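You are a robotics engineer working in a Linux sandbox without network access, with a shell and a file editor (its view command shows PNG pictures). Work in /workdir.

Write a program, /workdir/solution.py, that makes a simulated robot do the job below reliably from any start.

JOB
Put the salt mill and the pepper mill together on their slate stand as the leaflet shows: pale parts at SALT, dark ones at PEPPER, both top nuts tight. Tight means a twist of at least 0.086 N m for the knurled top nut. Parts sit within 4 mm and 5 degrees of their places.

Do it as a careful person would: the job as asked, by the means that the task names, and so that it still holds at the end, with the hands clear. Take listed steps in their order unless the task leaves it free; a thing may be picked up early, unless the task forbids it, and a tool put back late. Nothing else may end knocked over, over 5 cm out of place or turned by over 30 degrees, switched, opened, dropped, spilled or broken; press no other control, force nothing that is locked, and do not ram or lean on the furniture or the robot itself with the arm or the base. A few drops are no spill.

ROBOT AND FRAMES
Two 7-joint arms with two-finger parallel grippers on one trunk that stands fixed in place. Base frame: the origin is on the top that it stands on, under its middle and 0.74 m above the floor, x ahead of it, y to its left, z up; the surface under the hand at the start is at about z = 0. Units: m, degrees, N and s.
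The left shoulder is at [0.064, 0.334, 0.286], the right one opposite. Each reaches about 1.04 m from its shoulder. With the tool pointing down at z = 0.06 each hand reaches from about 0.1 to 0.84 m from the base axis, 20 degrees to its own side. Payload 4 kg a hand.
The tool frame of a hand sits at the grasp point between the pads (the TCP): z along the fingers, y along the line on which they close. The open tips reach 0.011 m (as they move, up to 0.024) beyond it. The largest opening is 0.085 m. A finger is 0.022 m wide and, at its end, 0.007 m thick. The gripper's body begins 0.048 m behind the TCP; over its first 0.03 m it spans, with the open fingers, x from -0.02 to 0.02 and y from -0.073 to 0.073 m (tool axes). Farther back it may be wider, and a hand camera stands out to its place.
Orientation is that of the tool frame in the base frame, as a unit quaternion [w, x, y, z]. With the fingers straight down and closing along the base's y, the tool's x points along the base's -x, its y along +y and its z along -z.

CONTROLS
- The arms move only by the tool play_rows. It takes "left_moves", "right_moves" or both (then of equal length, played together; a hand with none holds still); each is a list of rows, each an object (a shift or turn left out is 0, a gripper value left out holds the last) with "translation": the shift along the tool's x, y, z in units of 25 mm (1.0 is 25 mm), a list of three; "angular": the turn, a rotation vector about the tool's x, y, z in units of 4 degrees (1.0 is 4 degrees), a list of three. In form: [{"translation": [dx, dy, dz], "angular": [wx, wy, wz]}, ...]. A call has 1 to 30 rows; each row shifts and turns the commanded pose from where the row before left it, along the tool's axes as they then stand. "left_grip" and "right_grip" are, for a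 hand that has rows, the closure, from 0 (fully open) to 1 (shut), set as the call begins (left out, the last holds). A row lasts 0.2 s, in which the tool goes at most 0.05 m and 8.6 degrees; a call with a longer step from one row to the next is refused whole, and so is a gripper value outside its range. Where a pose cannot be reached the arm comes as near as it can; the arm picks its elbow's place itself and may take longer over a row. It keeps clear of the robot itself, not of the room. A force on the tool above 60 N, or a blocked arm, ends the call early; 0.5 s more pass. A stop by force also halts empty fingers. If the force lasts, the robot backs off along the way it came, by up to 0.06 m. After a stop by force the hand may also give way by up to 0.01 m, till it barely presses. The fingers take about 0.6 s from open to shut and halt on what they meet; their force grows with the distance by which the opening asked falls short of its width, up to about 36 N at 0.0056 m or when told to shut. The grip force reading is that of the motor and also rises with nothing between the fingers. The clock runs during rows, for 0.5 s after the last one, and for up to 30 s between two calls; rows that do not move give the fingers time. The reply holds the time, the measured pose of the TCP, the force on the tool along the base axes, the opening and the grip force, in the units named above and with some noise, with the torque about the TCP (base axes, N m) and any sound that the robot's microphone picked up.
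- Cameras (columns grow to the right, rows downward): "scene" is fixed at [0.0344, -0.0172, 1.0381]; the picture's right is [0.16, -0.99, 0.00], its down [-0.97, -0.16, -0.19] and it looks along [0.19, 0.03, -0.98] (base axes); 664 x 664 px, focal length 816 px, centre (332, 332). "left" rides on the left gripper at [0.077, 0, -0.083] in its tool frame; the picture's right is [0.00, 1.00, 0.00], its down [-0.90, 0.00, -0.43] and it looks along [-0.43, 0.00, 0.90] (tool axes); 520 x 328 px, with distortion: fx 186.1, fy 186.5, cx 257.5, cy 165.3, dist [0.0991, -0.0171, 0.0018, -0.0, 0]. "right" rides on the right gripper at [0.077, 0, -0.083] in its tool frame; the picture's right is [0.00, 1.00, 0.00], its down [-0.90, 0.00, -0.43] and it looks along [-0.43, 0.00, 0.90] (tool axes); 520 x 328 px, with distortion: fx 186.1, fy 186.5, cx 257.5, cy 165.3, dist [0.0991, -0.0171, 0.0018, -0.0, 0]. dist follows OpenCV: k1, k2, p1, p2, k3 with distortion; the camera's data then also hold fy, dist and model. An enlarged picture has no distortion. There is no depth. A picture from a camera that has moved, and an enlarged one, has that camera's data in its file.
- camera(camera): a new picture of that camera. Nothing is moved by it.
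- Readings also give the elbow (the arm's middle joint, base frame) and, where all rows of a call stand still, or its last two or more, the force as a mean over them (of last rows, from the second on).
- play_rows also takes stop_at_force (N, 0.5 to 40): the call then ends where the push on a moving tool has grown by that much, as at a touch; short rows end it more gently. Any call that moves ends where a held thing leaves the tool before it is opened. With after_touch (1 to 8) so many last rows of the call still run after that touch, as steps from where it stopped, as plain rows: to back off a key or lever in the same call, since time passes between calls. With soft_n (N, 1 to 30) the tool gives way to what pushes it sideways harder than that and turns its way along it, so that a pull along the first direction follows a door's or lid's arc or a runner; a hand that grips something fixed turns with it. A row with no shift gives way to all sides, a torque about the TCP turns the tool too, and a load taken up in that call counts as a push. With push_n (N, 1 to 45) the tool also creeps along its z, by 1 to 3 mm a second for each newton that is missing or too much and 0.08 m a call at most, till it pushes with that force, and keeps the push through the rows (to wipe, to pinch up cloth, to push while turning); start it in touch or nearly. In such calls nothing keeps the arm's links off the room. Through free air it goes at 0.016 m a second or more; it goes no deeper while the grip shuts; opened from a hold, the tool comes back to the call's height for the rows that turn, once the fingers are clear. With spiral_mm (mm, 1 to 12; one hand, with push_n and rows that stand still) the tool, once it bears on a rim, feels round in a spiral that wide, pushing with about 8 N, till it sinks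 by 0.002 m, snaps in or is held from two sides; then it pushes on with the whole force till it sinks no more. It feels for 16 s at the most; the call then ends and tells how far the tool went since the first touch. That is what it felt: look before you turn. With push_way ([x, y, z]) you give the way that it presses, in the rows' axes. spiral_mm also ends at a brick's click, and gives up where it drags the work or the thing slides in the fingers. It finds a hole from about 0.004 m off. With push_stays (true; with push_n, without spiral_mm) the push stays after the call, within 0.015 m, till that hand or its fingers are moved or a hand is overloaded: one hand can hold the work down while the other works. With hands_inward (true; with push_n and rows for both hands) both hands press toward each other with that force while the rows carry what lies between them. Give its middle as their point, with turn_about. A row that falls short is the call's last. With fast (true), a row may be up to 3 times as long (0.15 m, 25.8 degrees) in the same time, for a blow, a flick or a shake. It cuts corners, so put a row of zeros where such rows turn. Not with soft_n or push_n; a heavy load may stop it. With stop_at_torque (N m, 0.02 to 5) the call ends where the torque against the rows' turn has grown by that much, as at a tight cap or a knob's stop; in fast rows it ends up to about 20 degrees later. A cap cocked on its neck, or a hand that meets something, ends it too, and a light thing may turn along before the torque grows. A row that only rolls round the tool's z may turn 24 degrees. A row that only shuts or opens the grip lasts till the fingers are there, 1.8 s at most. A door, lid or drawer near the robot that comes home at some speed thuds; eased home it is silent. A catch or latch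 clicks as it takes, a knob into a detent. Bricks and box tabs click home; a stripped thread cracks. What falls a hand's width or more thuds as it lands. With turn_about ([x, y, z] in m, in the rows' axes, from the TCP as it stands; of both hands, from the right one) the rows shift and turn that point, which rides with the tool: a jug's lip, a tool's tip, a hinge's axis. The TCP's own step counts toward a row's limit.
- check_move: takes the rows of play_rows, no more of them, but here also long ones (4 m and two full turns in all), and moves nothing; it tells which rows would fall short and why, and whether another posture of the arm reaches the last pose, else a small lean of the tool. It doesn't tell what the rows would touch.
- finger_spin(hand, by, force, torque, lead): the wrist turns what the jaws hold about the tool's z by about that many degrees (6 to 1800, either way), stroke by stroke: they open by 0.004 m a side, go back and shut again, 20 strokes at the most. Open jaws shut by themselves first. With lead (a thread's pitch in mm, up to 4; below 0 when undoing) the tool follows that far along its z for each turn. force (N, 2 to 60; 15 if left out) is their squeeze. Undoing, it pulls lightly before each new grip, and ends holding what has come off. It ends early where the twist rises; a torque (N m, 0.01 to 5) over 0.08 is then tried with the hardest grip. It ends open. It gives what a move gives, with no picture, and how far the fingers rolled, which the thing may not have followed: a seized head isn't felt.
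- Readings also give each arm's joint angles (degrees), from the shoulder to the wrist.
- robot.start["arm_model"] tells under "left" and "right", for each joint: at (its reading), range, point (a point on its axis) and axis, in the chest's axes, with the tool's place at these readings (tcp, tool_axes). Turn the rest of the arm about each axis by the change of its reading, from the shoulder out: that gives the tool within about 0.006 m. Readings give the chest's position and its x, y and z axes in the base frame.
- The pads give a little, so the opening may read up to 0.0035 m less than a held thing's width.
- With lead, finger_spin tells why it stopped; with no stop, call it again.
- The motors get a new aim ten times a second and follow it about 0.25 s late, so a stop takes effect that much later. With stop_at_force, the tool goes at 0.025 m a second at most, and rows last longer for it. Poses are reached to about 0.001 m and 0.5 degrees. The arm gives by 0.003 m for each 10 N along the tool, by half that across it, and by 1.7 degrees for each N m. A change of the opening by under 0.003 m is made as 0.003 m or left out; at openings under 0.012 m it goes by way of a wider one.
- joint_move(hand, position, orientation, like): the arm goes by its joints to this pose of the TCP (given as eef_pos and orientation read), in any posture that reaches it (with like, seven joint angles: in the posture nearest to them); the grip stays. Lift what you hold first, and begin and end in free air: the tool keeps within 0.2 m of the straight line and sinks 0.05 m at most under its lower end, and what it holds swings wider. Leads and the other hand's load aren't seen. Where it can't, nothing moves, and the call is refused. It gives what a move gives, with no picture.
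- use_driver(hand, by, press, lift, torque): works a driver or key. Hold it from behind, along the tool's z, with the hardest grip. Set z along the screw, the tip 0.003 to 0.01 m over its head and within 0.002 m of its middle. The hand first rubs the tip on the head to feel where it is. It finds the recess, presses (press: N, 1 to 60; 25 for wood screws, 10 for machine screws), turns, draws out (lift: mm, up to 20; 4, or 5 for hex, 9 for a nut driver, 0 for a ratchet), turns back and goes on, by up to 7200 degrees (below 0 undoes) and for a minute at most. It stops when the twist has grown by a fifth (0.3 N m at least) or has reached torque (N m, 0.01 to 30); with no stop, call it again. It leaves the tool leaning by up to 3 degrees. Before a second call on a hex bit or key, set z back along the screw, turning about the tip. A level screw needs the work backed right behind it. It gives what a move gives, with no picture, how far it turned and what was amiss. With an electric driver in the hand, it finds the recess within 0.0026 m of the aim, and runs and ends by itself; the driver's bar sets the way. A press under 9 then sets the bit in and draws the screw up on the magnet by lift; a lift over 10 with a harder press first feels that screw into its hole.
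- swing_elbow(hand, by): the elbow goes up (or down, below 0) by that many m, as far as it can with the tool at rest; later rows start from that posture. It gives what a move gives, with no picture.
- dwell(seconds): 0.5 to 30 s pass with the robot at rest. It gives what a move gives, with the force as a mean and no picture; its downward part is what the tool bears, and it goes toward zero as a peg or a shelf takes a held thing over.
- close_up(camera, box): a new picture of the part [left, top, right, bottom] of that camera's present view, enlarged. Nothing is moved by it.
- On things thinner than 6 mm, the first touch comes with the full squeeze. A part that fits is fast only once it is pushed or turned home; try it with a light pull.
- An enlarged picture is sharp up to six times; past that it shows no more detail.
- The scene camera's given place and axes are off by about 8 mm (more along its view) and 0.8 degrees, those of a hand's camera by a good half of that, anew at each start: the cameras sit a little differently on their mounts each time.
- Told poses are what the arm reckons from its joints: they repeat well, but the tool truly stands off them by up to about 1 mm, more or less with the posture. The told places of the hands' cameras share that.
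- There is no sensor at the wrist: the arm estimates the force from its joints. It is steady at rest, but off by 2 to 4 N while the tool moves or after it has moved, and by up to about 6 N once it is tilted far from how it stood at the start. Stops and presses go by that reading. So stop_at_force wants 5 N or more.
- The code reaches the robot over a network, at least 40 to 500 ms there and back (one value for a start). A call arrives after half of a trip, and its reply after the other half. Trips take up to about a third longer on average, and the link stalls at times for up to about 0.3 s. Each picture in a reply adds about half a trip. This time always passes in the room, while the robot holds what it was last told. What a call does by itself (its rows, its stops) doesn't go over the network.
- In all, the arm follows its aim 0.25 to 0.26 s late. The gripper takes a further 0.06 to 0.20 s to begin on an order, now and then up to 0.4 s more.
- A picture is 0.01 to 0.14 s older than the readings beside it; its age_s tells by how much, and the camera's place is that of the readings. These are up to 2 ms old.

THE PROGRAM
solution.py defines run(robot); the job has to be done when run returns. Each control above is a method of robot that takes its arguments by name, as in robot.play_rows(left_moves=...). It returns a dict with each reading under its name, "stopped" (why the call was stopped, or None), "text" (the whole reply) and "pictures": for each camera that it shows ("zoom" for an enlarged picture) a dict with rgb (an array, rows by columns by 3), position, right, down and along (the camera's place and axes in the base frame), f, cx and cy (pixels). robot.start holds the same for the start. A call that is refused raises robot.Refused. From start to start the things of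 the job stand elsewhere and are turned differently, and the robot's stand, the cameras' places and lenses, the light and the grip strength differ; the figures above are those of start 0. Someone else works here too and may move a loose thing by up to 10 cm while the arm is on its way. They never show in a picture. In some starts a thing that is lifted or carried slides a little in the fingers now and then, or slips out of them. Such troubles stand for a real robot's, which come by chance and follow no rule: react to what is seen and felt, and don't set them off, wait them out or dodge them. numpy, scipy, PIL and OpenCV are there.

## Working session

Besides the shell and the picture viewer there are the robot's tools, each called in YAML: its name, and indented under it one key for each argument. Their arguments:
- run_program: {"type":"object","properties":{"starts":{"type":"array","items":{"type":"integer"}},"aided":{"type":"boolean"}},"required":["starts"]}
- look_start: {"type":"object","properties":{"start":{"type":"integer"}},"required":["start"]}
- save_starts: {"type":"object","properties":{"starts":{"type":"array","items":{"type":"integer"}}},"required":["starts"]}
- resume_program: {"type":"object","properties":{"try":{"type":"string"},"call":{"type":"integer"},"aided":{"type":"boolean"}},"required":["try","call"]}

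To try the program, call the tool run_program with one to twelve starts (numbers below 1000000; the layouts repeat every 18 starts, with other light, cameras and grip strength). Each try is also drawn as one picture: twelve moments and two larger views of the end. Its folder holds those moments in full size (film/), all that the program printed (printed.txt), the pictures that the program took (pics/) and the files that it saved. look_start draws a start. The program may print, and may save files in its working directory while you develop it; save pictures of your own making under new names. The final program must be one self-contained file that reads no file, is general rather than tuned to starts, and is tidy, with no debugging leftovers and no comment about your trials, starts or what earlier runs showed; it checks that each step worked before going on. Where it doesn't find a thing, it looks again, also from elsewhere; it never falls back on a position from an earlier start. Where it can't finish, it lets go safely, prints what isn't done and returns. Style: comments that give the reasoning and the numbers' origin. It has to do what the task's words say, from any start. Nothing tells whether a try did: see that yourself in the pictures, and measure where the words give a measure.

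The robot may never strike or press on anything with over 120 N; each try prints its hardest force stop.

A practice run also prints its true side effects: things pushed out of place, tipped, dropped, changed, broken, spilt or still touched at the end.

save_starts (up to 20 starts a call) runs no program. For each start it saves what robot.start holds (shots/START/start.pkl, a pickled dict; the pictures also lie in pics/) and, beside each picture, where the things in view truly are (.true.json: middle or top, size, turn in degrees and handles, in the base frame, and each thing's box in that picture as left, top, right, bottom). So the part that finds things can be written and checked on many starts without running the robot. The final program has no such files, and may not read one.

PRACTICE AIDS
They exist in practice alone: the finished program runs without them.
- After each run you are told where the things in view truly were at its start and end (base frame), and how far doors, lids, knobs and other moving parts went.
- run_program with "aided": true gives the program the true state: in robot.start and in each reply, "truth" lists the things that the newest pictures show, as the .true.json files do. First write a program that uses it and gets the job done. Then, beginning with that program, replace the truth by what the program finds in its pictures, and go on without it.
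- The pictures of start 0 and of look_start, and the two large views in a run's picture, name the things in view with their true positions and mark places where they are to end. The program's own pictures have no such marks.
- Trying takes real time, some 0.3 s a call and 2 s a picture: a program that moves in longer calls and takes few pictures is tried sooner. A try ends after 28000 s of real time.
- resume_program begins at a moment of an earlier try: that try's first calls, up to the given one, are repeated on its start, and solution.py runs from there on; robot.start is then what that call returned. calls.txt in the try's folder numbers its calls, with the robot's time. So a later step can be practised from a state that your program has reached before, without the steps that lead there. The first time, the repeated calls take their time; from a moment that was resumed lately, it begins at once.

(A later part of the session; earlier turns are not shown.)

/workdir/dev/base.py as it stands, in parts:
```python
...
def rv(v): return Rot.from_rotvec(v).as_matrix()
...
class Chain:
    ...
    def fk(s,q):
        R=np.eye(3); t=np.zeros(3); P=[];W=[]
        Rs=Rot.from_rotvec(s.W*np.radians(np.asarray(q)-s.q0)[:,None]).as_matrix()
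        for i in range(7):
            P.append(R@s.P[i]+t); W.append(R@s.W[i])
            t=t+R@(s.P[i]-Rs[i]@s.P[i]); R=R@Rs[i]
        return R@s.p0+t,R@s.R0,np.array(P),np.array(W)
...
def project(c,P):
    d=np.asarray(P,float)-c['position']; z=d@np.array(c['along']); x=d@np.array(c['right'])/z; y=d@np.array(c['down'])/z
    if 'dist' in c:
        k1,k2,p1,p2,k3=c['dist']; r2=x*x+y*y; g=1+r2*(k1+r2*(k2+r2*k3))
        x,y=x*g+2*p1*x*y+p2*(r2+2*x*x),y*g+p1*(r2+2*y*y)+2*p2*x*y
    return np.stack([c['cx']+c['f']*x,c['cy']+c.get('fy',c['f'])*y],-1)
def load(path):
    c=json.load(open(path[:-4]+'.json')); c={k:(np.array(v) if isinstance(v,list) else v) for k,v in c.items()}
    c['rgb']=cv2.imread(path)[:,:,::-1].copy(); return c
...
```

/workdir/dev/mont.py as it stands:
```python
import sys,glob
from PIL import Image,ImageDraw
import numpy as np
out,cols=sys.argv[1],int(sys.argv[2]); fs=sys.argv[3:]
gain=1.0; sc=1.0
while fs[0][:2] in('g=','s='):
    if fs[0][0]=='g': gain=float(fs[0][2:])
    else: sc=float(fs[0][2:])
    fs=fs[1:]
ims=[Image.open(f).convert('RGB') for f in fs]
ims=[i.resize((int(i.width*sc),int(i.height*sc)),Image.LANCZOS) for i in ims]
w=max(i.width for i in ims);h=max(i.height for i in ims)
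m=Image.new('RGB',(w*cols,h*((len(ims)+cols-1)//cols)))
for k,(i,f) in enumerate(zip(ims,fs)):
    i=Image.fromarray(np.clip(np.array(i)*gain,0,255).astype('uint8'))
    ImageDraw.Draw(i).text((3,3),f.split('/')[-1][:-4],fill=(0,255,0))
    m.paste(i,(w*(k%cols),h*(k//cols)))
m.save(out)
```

```bash
cd /workdir; R=runs/005_start4/pics; ls $R/*.png | xargs -n1 basename | tr '\n' ' '; cut -c1-170 runs/005_start4/printed.txt | head -45; python3 dev/mont.py v/a.png 4 g=1.2 s=0.95 $(ls $R/*zoom.png)
```

```text
000_left.png 000_right.png 000_scene.png 006_zoom.png 008_zoom.png 009_left.png 012_zoom.png 018_left.png 019_zoom.png 023_zoom.png 027_left.png 029_zoom.png 033_right.png 034_zoom.png 049_left.png 050_zoom.png 053_zoom.png 057_left.png 060_zoom.png 063_right.png 064_zoom.png 078_left.png 079_zoom.png 083_zoom.png 087_left.png 089_zoom.png 093_right.png 094_zoom.png 107_left.png 108_zoom.png 112_zoom.png 116_left.png 118_zoom.png 121_right.png 122_zoom.png 136_left.png 137_zoom.png 140_zoom.png 144_left.png 146_zoom.png 149_right.png 150_zoom.png 163_left.png 164_zoom.png 168_zoom.png 171_left.png 173_zoom.png 175_zoom.png 177_zoom.png 181_right.png 182_zoom.png jm right [0.3002, -0.2004, 0.3003] [-15.2, -5.5, -8.2, 121.1, -32.3, 71.7, -70.4] 11.1
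jm left [0.2798, 0.1194, 0.2598] [26.1, 3.5, -18.3, 112.5, 1.1, 64.1, -134.5] 14.0
jm right [0.2799, -0.032, 0.3533] [-13.6, 0.0, -18.0, 134.5, -74.0, 69.5, -49.5] 17.1
go left [0.2801 0.1198 0.26  ] err [ 0.1  0.  -0.1] 0.0 F [0.0, 0.3, -0.3] open 0.0 27.9 q [26.0, 3.5, -18.2, 112.5, 1.0, 64.1, -134.4] t 20.2
go left [0.2802 0.1198 0.2599] err [-0.1 -0.1  0.3] 0.28 F [0.3, 0.3, -1.9] open 0.0853 0.0 q [108.6, 46.0, 116.0, 114.5, -40.2, 89.7, -163.6] t 29.5
go left [0.2801 0.1197 0.2602] err [ 0.1 -0.1  0.2] 0.44 F [0.3, 0.4, -1.5] open 0.0853 0.0 q [119.1, 21.3, 99.0, 114.1, -22.2, 71.2, -101.9] t 33.2
plate
go right [ 0.28   -0.1819  0.3736] err [-0.3 -0.1  0.4] 0.09 F [-0.6, -0.8, -2.3] open 0.0853 0.0 q [-30.4, 1.7, 0.8, 127.7, -50.9, 95.0, -41.5] t 35.3
go left [0.28  0.175 0.22 ] err [-0.6  1.3 -0.6] 0.11 F [0.1, -0.9, -0.3] open 0.0853 0.1 q [118.6, 17.3, 102.7, 124.9, -19.5, 60.5, -95.4] t 36.7
go left [0.28  0.175 0.065] err [ 1.2 -0.3  0. ] 0.26 F [-0.4, 0.3, 0.0] open 0.0853 0.0 q [76.0, 32.2, 56.1, 138.8, -52.6, 33.6, -67.0] t 38.9
go left [0.28  0.175 0.015] err [-0.4  0.   0.4] 0.0 F [-0.4, 0.0, 0.3] open 0.0853 0.1 q [66.2, 39.3, 42.8, 140.9, -73.2, 26.5, -49.2] t 42.0
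go left [0.2796 0.175  0.0154] err [0.8 0.2 7.5] 0.32 F [-0.7, 0.6, 25.4] open 0.0369 34.8 q [66.7, 38.0, 44.3, 140.7, -70.1, 27.4, -51.4] t 45.0
go left [0.28  0.175 0.26 ] err [-1.5 -2.  -6.9] 0.27 F [0.0, 1.4, -2.3] open 0.0369 35.2 q [128.9, 16.1, 112.4, 120.4, -16.3, 66.5, -99.1] t 48.8
go left [0.28 0.12 0.26] err [ 1.  -0.4 -0.1] 0.3 F [-0.1, -1.0, -2.9] open 0.0369 35.0 q [120.0, 17.9, 96.4, 114.2, -19.1, 69.3, -106.1] t 50.3
go right [0.28   0.0381 0.2846] err [ 0.3 -0.1 -0.6] 0.23 F [0.2, -2.1, -2.4] open 0.0853 0.1 q [1.8, 14.5, -23.4, 139.2, -97.0, 51.4, -29.5] t 53.4
go right [0.28   0.0181 0.2846] err [ 0.8 -0.7  0.6] 0.53 F [-0.9, 0.3, -2.2] open 0.0853 0.1 q [-1.5, 13.0, -21.6, 140.6, -93.4, 54.1, -29.9] t 55.0
go left [0.2811 0.1198 0.2598] err [-0.4  0.7  0.1] 0.37 F [0.0, 1.2, -1.3] open 0.0369 34.7 q [132.7, 1.0, 141.4, 137.3, -51.8, 64.2, -48.5] t 57.0
go left [0.2807 0.1205 0.2599] err [ 0.8 -0.4  0.1] 0.28 F [-0.8, 0.7, -1.7] open 0.0369 35.3 q [120.3, 16.7, 95.4, 114.2, -17.8, 68.6, -108.0] t 60.0
go right [ 0.28   -0.1819  0.3736] err [ 0.3 -0.3 -0.4] 0.12 F [0.4, -0.3, -1.3] open 0.0853 0.0 q [-29.6, 1.7, 1.6, 127.7, -50.8, 94.9, -41.5] t 62.6
go left [0.28  0.175 0.26 ] err [-0.4  0.2  0.4] 0.16 F [-0.4, -0.7, -1.6] open 0.0369 34.3 q [131.8, 14.5, 114.4, 119.3, -14.3, 67.5, -101.2] t 64.1
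go left [0.28  0.175 0.035] err [ 0.3  0.3 -0.4] 0.16 F [-0.2, 0.4, 0.5] open 0.0369 34.4 q [65.2, 34.3, 41.2, 140.3, -61.5, 24.9, -60.4] t 66.6
go left [0.28  0.175 0.015] err [0.3 0.5 8. ] 0.23 F [1.3, -0.9, 32.0] open 0.0369 34.5 q [61.9, 35.8, 37.1, 140.6, -66.8, 22.7, -55.5] t 68.2
go left [0.2803 0.1755 0.023 ] err [0.  0.  0.1] 0.0 F [1.0, 0.5, 0.0] open 0.0853 0.0 q [61.9, 35.8, 37.1, 140.6, -66.7, 22.7, -55.6] t 71.8
go left [0.28  0.175 0.22 ] err [-0.4 -0.8 -8.9] 0.55 F [0.3, -0.2, -2.0] open 0.0853 0.1 q [118.4, 6.4, 91.4, 125.8, -7.7, 54.5, -112.2] t 74.1
nut
go right [ 0.28   -0.1819  0.3736] err [-0.1 -0.4 -0.4] 0.12 F [-0.1, -0.6, -1.3] open 0.0853 0.0 q [-29.5, 1.8, 1.6, 127.7, -50.8, 94.9, -41.5] t 75.2
go left [0.222 0.148 0.22 ] err [-0.9 -1.2  0.7] 0.4 F [0.1, 1.7, -0.4] open 0.0853 0.0 q [144.0, 17.5, 115.4, 128.2, -18.2, 60.4, -108.6] t 76.6
go left [0.222 0.148 0.07 ] err [-0.1  1.2 -0.4] 0.16 F [0.8, 0.1, -1.2] open 0.0853 0.1 q [88.7, 27.8, 54.6, 143.5, -51.3, 29.2, -80.2] t 78.7
go left [0.222 0.148 0.02 ] err [-0.1 -0.1  0.3] 0.0 F [0.3, -0.9, -0.1] open 0.0853 0.0 q [65.7, 33.0, 23.6, 145.2, -73.8, 13.2, -62.4] t 81.5
STOP stopped in row 1 (left hand): the force on the tool passed its limit at 60 N (the readings are from after the stop); the commanded pose is now the measured one
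go left [0.2219 0.1479 0.0203] err [-2.1  0.6  3.9] 0.28 F [0.2, -0.6, -1.0] open 0.02 34.3 q [67.2, 32.3, 25.6, 145.3, -71.0, 14.3, -65.1] t 83.0
STOP stopped in row 2 (left hand): the held thing left the tool; the commanded pose is now the measured one
go left [0.222 0.148 0.26 ] err [  -1.7   -0.4 -206.1] 0.41 F [0.8, -0.7, -1.5] open 0.0192 0.1 q [75.3, 26.8, 36.3, 144.3, -51.9, 20.6, -82.4] t 84.7
go left [0.28 0.12 0.26] err [-0.3  0.1 -0.6] 0.2 F [-0.6, 0.2, 0.5] open 0.0192 0.0 q [106.1, 3.1, 66.8, 114.5, -3.2, 64.4, -127.8] t 87.2
go right [0.28   0.0381 0.2846] err [-1.3 -0.1  0.1] 0.3 F [-0.6, -0.7, -1.8] open 0.0853 0.0 q [2.3, 14.1, -22.9, 139.2, -96.8, 51.5, -29.9] t 90.1
go right [0.28   0.0181 0.2846] err [0.4 0.2 0.7] 0.32 F [-0.3, -0.5, -1.7] open 0.0853 0.1 q [-1.0, 13.4, -21.0, 140.4, -93.2, 54.6, -29.6] t 91.8
STOP stopped in row 6 (left hand): the arm was blocked (upper arm on something outside); the commanded pose is now the measured one
go left [0.2795 0.1201 0.2592] err [ 1.4  0.1 -2.1] 9.77 F [1.0, -0.9, -0.3] open 0.0192 0.0 q [105.3, -31.7, 68.9, 133.3, 1.6, 37.5, -124.9] t 93.8
go left [0.2809 0.1202 0.2571] err [ 0.1 -0.5  0.7] 0.16 F [0.9, -2.0, -1.4] open 0.0192 0.1 q [109.8, 4.2, 71.7, 114.7, -4.4, 64.1, -126.3] t 96.7
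go right [ 0.28   -0.1819  0.3736] err [ 0.3 -1.  -0.7] 0.32 F [-1.7, -1.1, -0.9] open 0.0853 0.0 q [-29.3, 1.9, 2.2, 127.9, -50.9, 95.0, -41.2] t 99.1
go left [0.222 0.148 0.26 ] err [-0.1  0.8  0. ] 0.4 F [-0.4, 0.0, -0.6] open 0.0192 0.1 q [112.2, -13.3, 53.5, 122.6, 11.8, 65.6, -154.4] t 100.6
go left [0.222 0.148 0.04 ] err [-0.8  2.2 -0.6] 0.51 F [0.5, -0.3, -1.5] open 0.0192 0.1 q [68.3, 28.8, 27.0, 144.5, -53.3, 15.7, -82.1] t 103.2
go left [0.222 0.148 0.02 ] err [-0.2 -0.3  3.9] 0.32 F [-0.3, -0.1, 13.4] open 0.02 2.4 q [61.2, 31.4, 17.6, 144.6, -60.9, 10.5, -75.7] t 104.8
go left [0.2218 0.1477 0.0239] err [0.  0.  0.1] 0.32 F [-0.2, 0.6, 0.5] open 0.0848 0.0 q [61.8, 31.5, 18.2, 144.5, -60.5, 10.8, -76.1] t 107.9
go left [0.222 0.148 0.22 ] err [-0.4 -0.3 -3.2] 0.16 F [-0.1, -1.0, -1.7] open 0.0848 0.1 q [110.9, -6.4, 58.8, 128.2, 6.7, 55.4, -146.1] t 110.4
```

View /workdir/v/a.png

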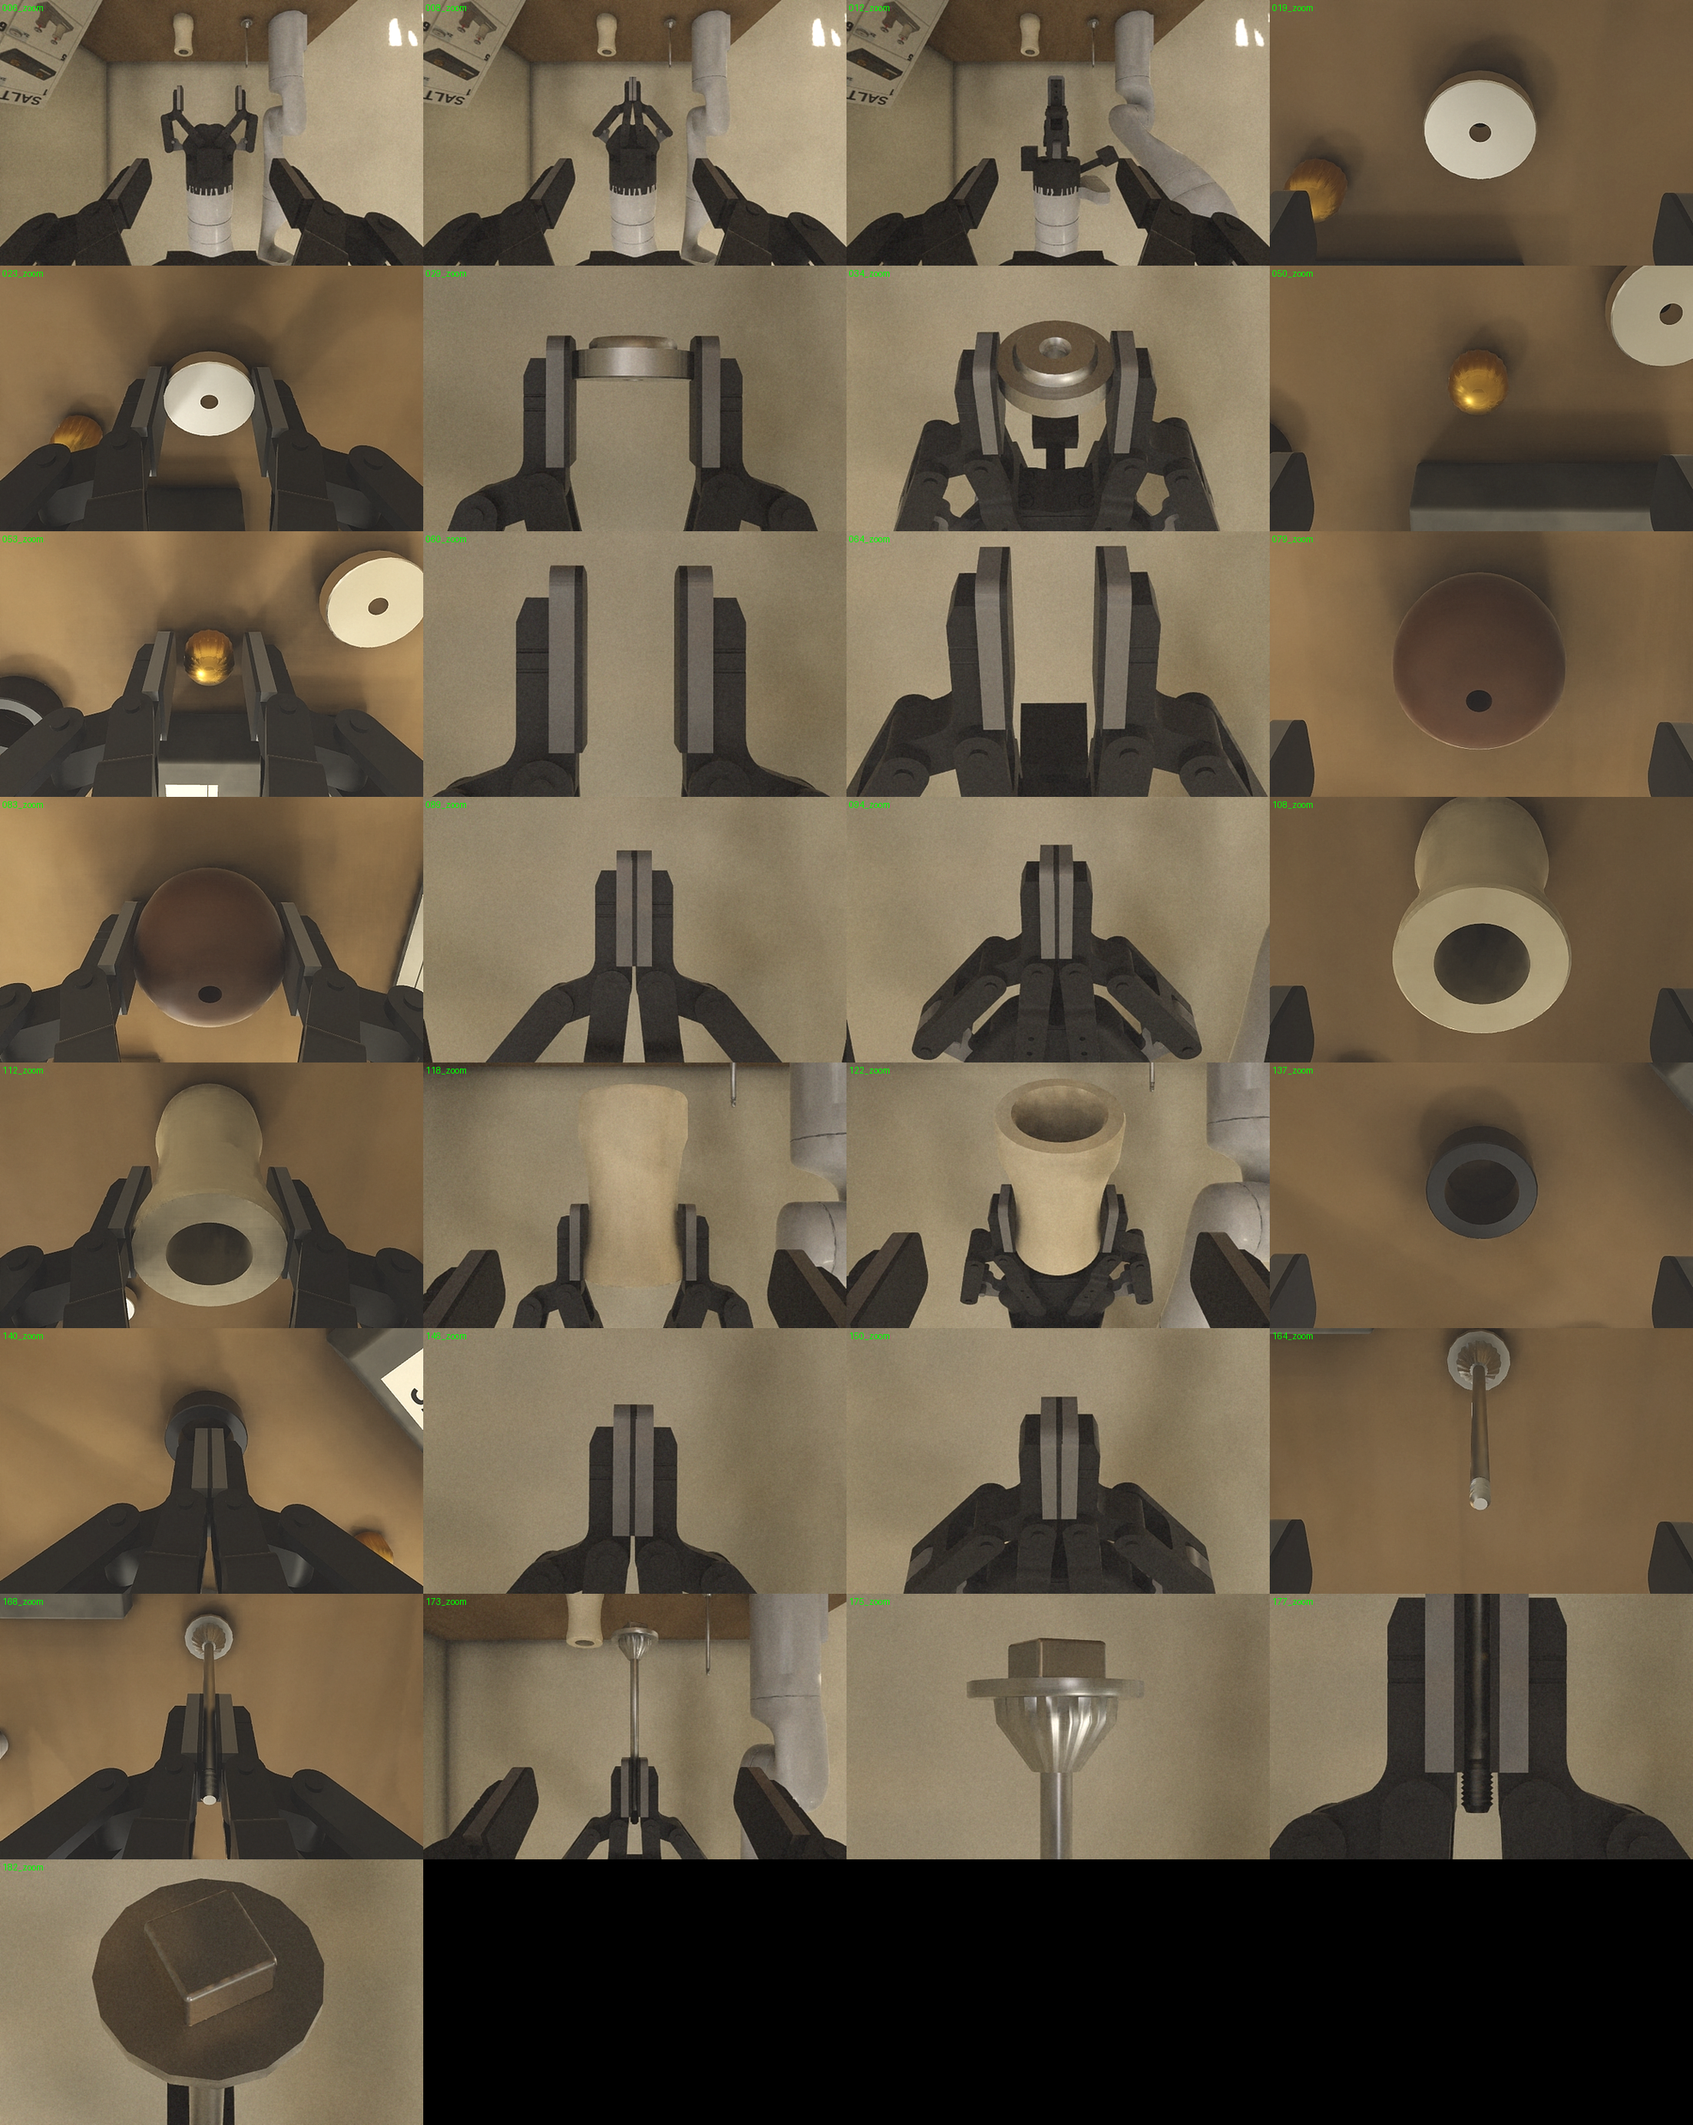

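```bash
cd /workdir; cut -c1-150 runs/005_start4/printed.txt | sed -n '46,57p;66,76p;88,95p' | sed 's/ q \[.*//'; python3 - <<'E'
from PIL import Image
R='runs/005_start4/pics/'
m=Image.new('RGB',(1800,700))
for i,n in enumerate(['006','008','012']):
    m.paste(Image.open(R+n+'_zoom.png').crop((160,70,400,327)).resize((600,642),Image.LANCZOS).point(lambda v:min(255,int(255*(v/255)**0.6))),(600*i,0))
m.save('v/a.png')
E
cat runs/005_start4/pics/012_zoom.json; echo; cat runs/005_start4/pics/006_zoom.json
```

```text
head
go right [ 0.28   -0.1819  0.3736] err [ 0.3 -0.2 -0.1] 0.45 F [-1.8, -2.0, -1.2] open 0.0853 0.0
go left [0.429 0.172 0.22 ] err [1.1 0.  0.7] 0.23 F [0.8, -0.9, -0.9] open 0.0848 0.0
go left [0.429 0.172 0.072] err [ 0.2 -0.5  0.1] 0.11 F [0.9, -0.2, 1.1] open 0.0848 0.1
go left [0.429 0.172 0.022] err [ 0.8  0.4 -0.6] 0.0 F [-0.1, 0.3, -1.0] open 0.0848 0.0
go left [0.4298 0.1724 0.0214] err [ 0.  -0.3  0.4] 0.34 F [0.4, -0.3, -1.0] open 0.0556 34.7
STOP stopped in row 12 (left hand): the held thing left the tool; the commanded pose is now the measured one
go left [0.429 0.172 0.26 ] err [-1.4 -0.2 -9.5] 0.36 F [1.1, -0.9, -0.9] open 0.0 27.9
go left [0.28 0.12 0.26] err [-0.1  0.1  0. ] 0.27 F [1.1, 0.0, -0.7] open 0.0 28.0
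go right [0.28   0.0381 0.2916] err [-0.1 -0.7 -0.3] 0.29 F [-0.3, -1.6, -2.0] open 0.0853 0.0
go right [0.28   0.0181 0.2916] err [ 0.2 -0.1  0.7] 0.45 F [-2.2, -0.4, -1.5] open 0.0853 0.1
STOP stopped in row 6 (left hand): the arm was blocked (upper arm on something outside); the commanded pose is now the measured one
barrel
go right [ 0.28   -0.1819  0.3736] err [ 0.3 -0.4  0.9] 0.44 F [-1.5, -1.5, -3.4] open 0.0853 0.0
go left [0.353 0.322 0.22 ] err [-0.6 -0.2  0.2] 0.3 F [1.2, -0.5, -0.1] open 0.0853 0.1
go left [0.353 0.322 0.125] err [ 0.   0.1 -0.1] 0.11 F [0.3, -0.9, -0.6] open 0.0853 0.2
go left [0.353 0.322 0.075] err [-0.2  0.3 -0.4] 0.11 F [1.5, -0.3, -1.1] open 0.0853 0.0
go left [0.3528 0.3223 0.0746] err [ 0.2 -0.1  0.4] 0.11 F [1.6, -0.4, -0.9] open 0.0497 34.9
go left [0.353 0.322 0.26 ] err [-0.2  0.   0.1] 0.0 F [0.6, 1.0, -1.8] open 0.0497 34.4
go left [0.28 0.12 0.26] err [ 0.7  1.4 -0.3] 0.16 F [-0.6, -1.1, -1.5] open 0.0497 35.1
go right [0.28   0.0381 0.2636] err [-0.5  0.1 -0. ] 0.19 F [-1.0, -3.0, -2.5] open 0.0853 0.0
go right [0.28   0.0181 0.2636] err [ 0.2  0.2 -0.3] 0.45 F [-0.8, -0.4, -2.0] open 0.0853 0.1
go left [0.2806 0.1214 0.2596] err [-0.7 -0.6 -0.4] 0.59 F [0.5, -0.2, -0.6] open 0.0497 34.4
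go left [0.132 0.114 0.02 ] err [ 0.9 -0.9 20.9] 0.11 F [1.5, 0.1, -2.6] open 0.0853 0.0
go left [0.1329 0.1131 0.0409] err [ 0.  -0.1  0.1] 0.0 F [1.5, 0.2, -2.7] open 0.0 28.3
go left [0.132 0.114 0.26 ] err [-0.4 -0.5  0. ] 0.16 F [0.6, -0.9, -2.3] open 0.0 27.9
go left [0.28 0.12 0.26] err [-0.8  0.6 -1. ] 0.5 F [-0.7, 0.6, -2.3] open 0.0 28.2
go right [0.28   0.0381 0.2816] err [-1.4  0.4 -1.1] 0.3 F [-1.3, -2.4, -0.3] open 0.0853 0.0
go right [0.28   0.0181 0.2816] err [-0.4 -0.3  1. ] 0.19 F [-1.8, -0.9, -1.0] open 0.0853 0.0
go left [0.2791 0.1205 0.259 ] err [0.5 0.3 0.3] 0.24 F [1.9, 0.5, -0.5] open 0.0 28.0
go left [0.2796 0.1208 0.2593] err [ 0.   0.1 -0.1] 0.0 F [1.7, 1.0, -0.7] open 0.0 27.9
{"position": [0.2804, -0.1397, 0.3192], "right": [-1.0, -0.002, 0.0012], "down": [0.0012, 0.0005, 1.0], "along": [-0.002, 1.0, -0.0005], "f": 197.4, "cx": 257.7, "cy": 165.4, "age_s": 0.037}
{"position": [0.2803, -0.1397, 0.3192], "right": [-1.0, -0.0018, 0.0016], "down": [0.0016, 0.0003, 1.0], "along": [-0.0018, 1.0, -0.0003], "f": 197.4, "cx": 257.7, "cy": 165.4, "age_s": 0.045}
```

View /workdir/v/a.png

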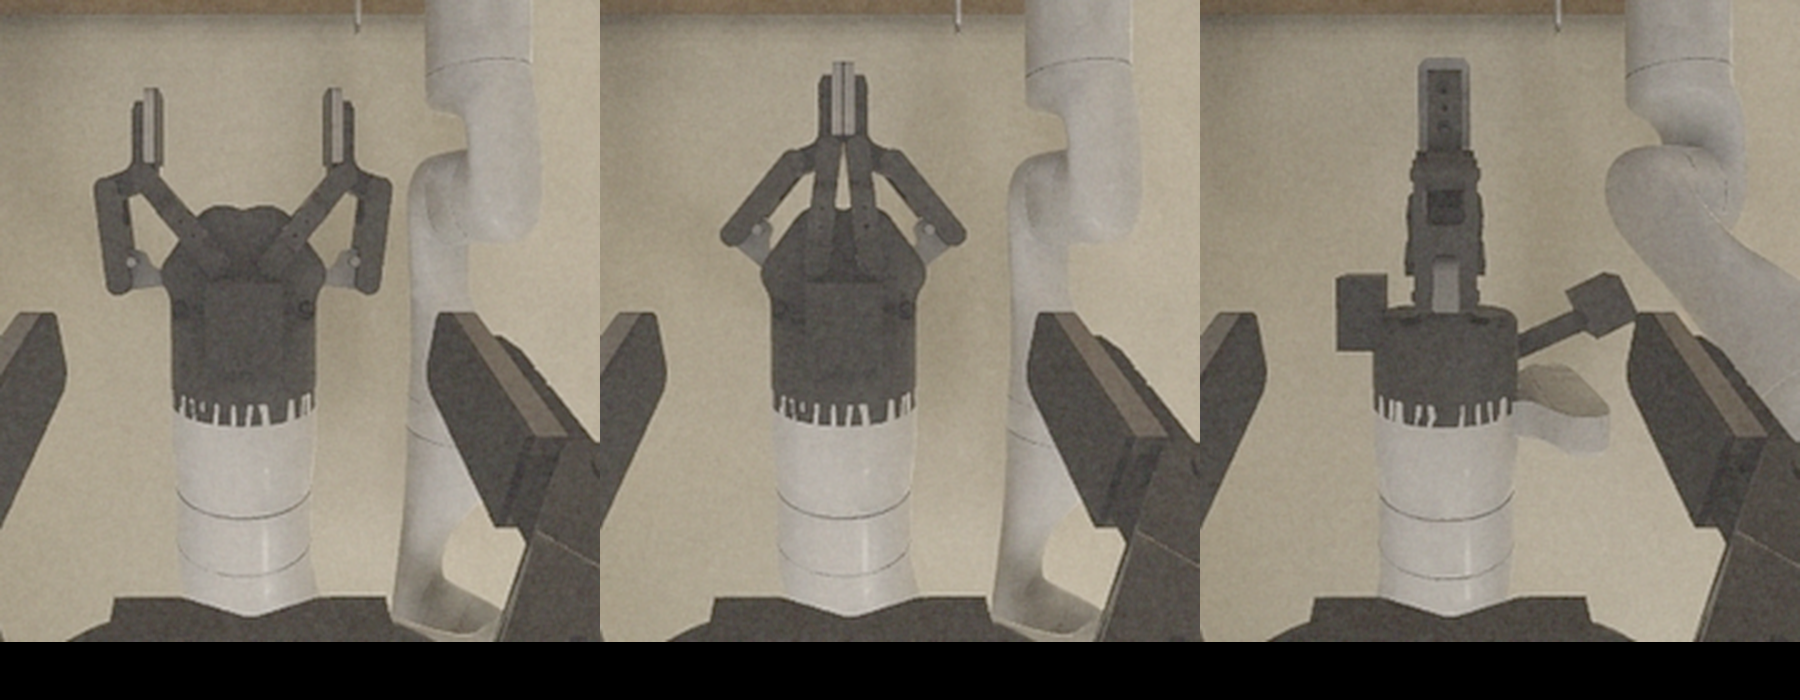

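```bash
cd /workdir; cat > dev/ov.py <<'E'
from base import *
def circ(c,r,n=40):
    a=np.linspace(0,2*np.pi,n+1); return np.array(c)+r*np.stack([np.cos(a),np.sin(a),0*a],1)
def boxl(lo,hi):
    out=[]
    for z in (lo[2],hi[2]): out.append([[lo[0],lo[1],z],[hi[0],lo[1],z],[hi[0],hi[1],z],[lo[0],hi[1],z],[lo[0],lo[1],z]])
    for x in (lo[0],hi[0]):
        for y in (lo[1],hi[1]): out.append([[x,y,lo[2]],[x,y,hi[2]]])
    return out
def draw(c,lines,s=3,crop=None,gamma=0.7,col=(0,255,0)):
    im=cv2.resize((255*(c['rgb']/255.)**gamma).astype('uint8'),None,fx=s,fy=s,interpolation=cv2.INTER_CUBIC)
    for l in lines:
        l=np.array(l,float); l=np.concatenate([np.linspace(a,b,6) for a,b in zip(l[:-1],l[1:])])
        if ((l-c['position'])@c['along']).min()<0.02: continue
        cv2.polylines(im,[np.round(((project(c,l)+0.5)*s-0.5)*8).astype('int32')],False,col,1,cv2.LINE_AA,3)
    if crop is not None:
        u=project(c,[crop[0]])[0]*s; im=cv2.getRectSubPix(im,(crop[1],crop[1]),(float(u[0]),float(u[1])))
    return im
def save(n,ims,cols=3):
    h=max(i.shape[0] for i in ims); w=max(i.shape[1] for i in ims)
    m=np.zeros((h*((len(ims)+cols-1)//cols),w*min(cols,len(ims)),3),'uint8')
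    for k,i in enumerate(ims): m[h*(k//cols):h*(k//cols)+i.shape[0],w*(k%cols):w*(k%cols)+i.shape[1]]=i
    cv2.imwrite('/workdir/v/'+n+'.png',m[:,:,::-1])
def truefix(path):
    "scene camera corrected on the true boxes' middles"
    from scipy.optimize import least_squares
    c=load(path); T=[t for t in json.load(open(path[:-4]+'.true.json'))['things'] if t['size'][2]<0.02 and t['size'][0]<0.05]
    P=np.array([t['centre'] for t in T]); U=np.array([[(t['box'][0]+t['box'][2])/2,(t['box'][1]+t['box'][3])/2] for t in T])
    def mod(x):
        d=dict(c); d['position']=c['position']+x[:3]
        for k in('right','down','along'): d[k]=rv(x[3:])@c[k]
        return d
    r=least_squares(lambda x:np.r_[(project(mod(x),P)-U).ravel(),x[:3]/0.006*0.5,x[3:]/0.01*0.5],np.zeros(6),loss='soft_l1')
    return mod(r.x)
def ray(c,u):
    d=np.array(c['along'])+(u[0]-c['cx'])/c['f']*np.array(c['right'])+(u[1]-c['cy'])/c['f']*np.array(c['down']); return d
def onplane(c,u,z=0):
    d=ray(c,u); return c['position']+d*(z-c['position'][2])/d[2]
E
cd dev; python3 - <<'E'
from ov import *
L=[circ([0,0,0],0.05),circ([0,0,0.055],0.05)]+boxl([-0.085,-0.025,0.10],[0.065,0.025,0.12])+[circ([0,0,z],0.016) for z in (0.12,0.2,0.3,0.4,0.5,0.6,0.7)]
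ims=[]
for s in (16,12,14,13):
    ims.append(draw(truefix(f'../shots/{s}/pics/000_scene.png'),L,3,([0,0,0.13],600)))
for f in('010_right','007_left'):
    ims.append(draw(load(f'../runs/004_start0/pics/{f}.png'),L,4,([0,0,0.13],600)))
save('a',ims)
for s,pts in [(1,[(690,150),(705,635)]),(2,[(1600,62)]),(5,[(1472,712)]),(6,[(135,75)]),(9,[(160,742)]),(12,[(487,100),(116,207)]),(13,[(940,55)]),(16,[(1072,866),(787,980)])]:
    c=truefix(f'../shots/{s}/pics/000_scene.png')
    st=[t for t in json.load(open(f'../shots/{s}/pics/000_scene.true.json'))['things'] if 'slate' in t['name']][0]['centre']
    for p in pts:
        P=onplane(c,(p[0]%664,p[1]%664)); print(s,P.round(3),(P-st).round(3))
import pickle
for s in range(18):
    d=pickle.load(open(f'../shots/{s}/start.pkl','rb')); print(s,d['left_elbow'],d['left_joint angles'],d['right_elbow'],d['right_joint angles']) if s in(0,1,3,4,5,16,12) else 0
for h in('left','right'):
    ch=Chain(d['arm_model'][h],np.array(d['chest position']),d['chest axes']); p,R,P,W=ch.fk(np.zeros(7)); print(p.round(4),R.round(3),P.round(4),W.round(3),sep='\n')
E
```

```text
1 [0.733 0.585 0.   ] [ 0.485  0.575 -0.018]
1 [-0.08   0.585  0.   ] [-0.328  0.575 -0.018]
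2 [0.722 0.472 0.   ] [ 0.474  0.562 -0.018]
5 [0.692 0.54  0.   ] [ 0.494  0.58  -0.018]
6 [0.746 0.577 0.   ] [ 0.498  0.567 -0.018]
9 [0.744 0.542 0.   ] [ 0.496  0.582 -0.018]
12 [0.73  0.492 0.   ] [ 0.482  0.582 -0.018]
12 [-0.081  0.483  0.   ] [-0.329  0.573 -0.018]
13 [0.708 0.491 0.   ] [ 0.46   0.581 -0.018]
16 [0.754 0.697 0.   ] [ 0.506  0.587 -0.018]
16 [-0.08   0.682  0.   ] [-0.328  0.572 -0.018]
0 [0.2199, 0.1978, 0.6519] [42.0, 28.7, 67.8, 97.2, -27.8, 73.1, -148.6] [0.2239, -0.3061, 0.6728] [10.5, 23.6, -29.2, 85.8, 11.7, 73.6, 139.0]
1 [0.1659, 0.4801, 0.6641] [-51.3, 26.7, -79.3, 90.0, 26.3, 85.2, 150.9] [0.1692, -0.2269, 0.6791] [45.5, 20.8, -0.8, 81.4, 0.3, 77.7, 133.7]
3 [0.2488, 0.232, 0.6491] [30.0, 29.5, 71.1, 85.1, -27.9, 85.1, -138.8] [0.172, -0.221, 0.677] [46.1, 21.7, -0.9, 80.4, 0.3, 77.9, 133.0]
4 [0.092, 0.345, 0.7049] [-15.1, 4.4, 20.5, 93.6, -1.6, 82.3, -144.3] [0.1712, -0.2012, 0.6709] [51.1, 23.8, 3.9, 78.3, -1.6, 77.9, 132.8]
5 [0.168, 0.3111, 0.692] [13.8, 14.5, 44.6, 100.3, -10.8, 69.6, -146.3] [0.179, -0.1971, 0.667] [50.0, 25.1, -0.3, 70.3, 0.2, 84.6, 129.6]
12 [0.238, 0.4112, 0.6582] [-21.9, 28.4, -55.1, 84.0, 23.3, 79.7, 145.9] [0.2661, -0.4119, 0.643] [-19.7, 32.6, -56.2, 86.6, 27.5, 75.6, 140.8]
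16 [0.135, 0.3332, 0.7] [2.3, 9.8, 31.9, 96.7, -5.5, 74.9, -149.3] [0.1659, -0.2061, 0.6741] [51.4, 22.7, 4.8, 71.2, -1.9, 86.3, 133.1]
[0.0598 0.3286 1.3304]
[[-1.  0. -0.]
 [-0. -1.  0.]
 [-0.  0.  1.]]
[[0.06   0.33   0.1575]
 [0.0599 0.3354 0.2858]
 [0.0599 0.3418 0.4962]
 [0.0599 0.3354 0.7066]
 [0.0599 0.3291 0.915 ]
 [0.0599 0.3289 1.0209]
 [0.0598 0.3287 1.1884]]
[[ 0.  0. -1.]
 [-0.  1.  0.]
 [-0.  0.  1.]
 [-0.  1. -0.]
 [-0.  0.  1.]
 [-0.  1. -0.]
 [-0.  0.  1.]]
[ 0.0602 -0.3285  1.3304]
[[-1.  0.  0.]
 [-0. -1. -0.]
 [ 0. -0.  1.]]
[[ 0.0602 -0.33    0.1575]
 [ 0.0603 -0.3353  0.2858]
 [ 0.0602 -0.3417  0.4963]
 [ 0.0603 -0.3353  0.7066]
 [ 0.0602 -0.329   0.9151]
 [ 0.0602 -0.3288  1.0209]
 [ 0.0602 -0.3286  1.1884]]
[[ 0.  0.  1.]
 [-0.  1.  0.]
 [-0.  0. -1.]
 [-0.  1.  0.]
 [-0. -0. -1.]
 [-0.  1.  0.]
 [-0.  0. -1.]]
```

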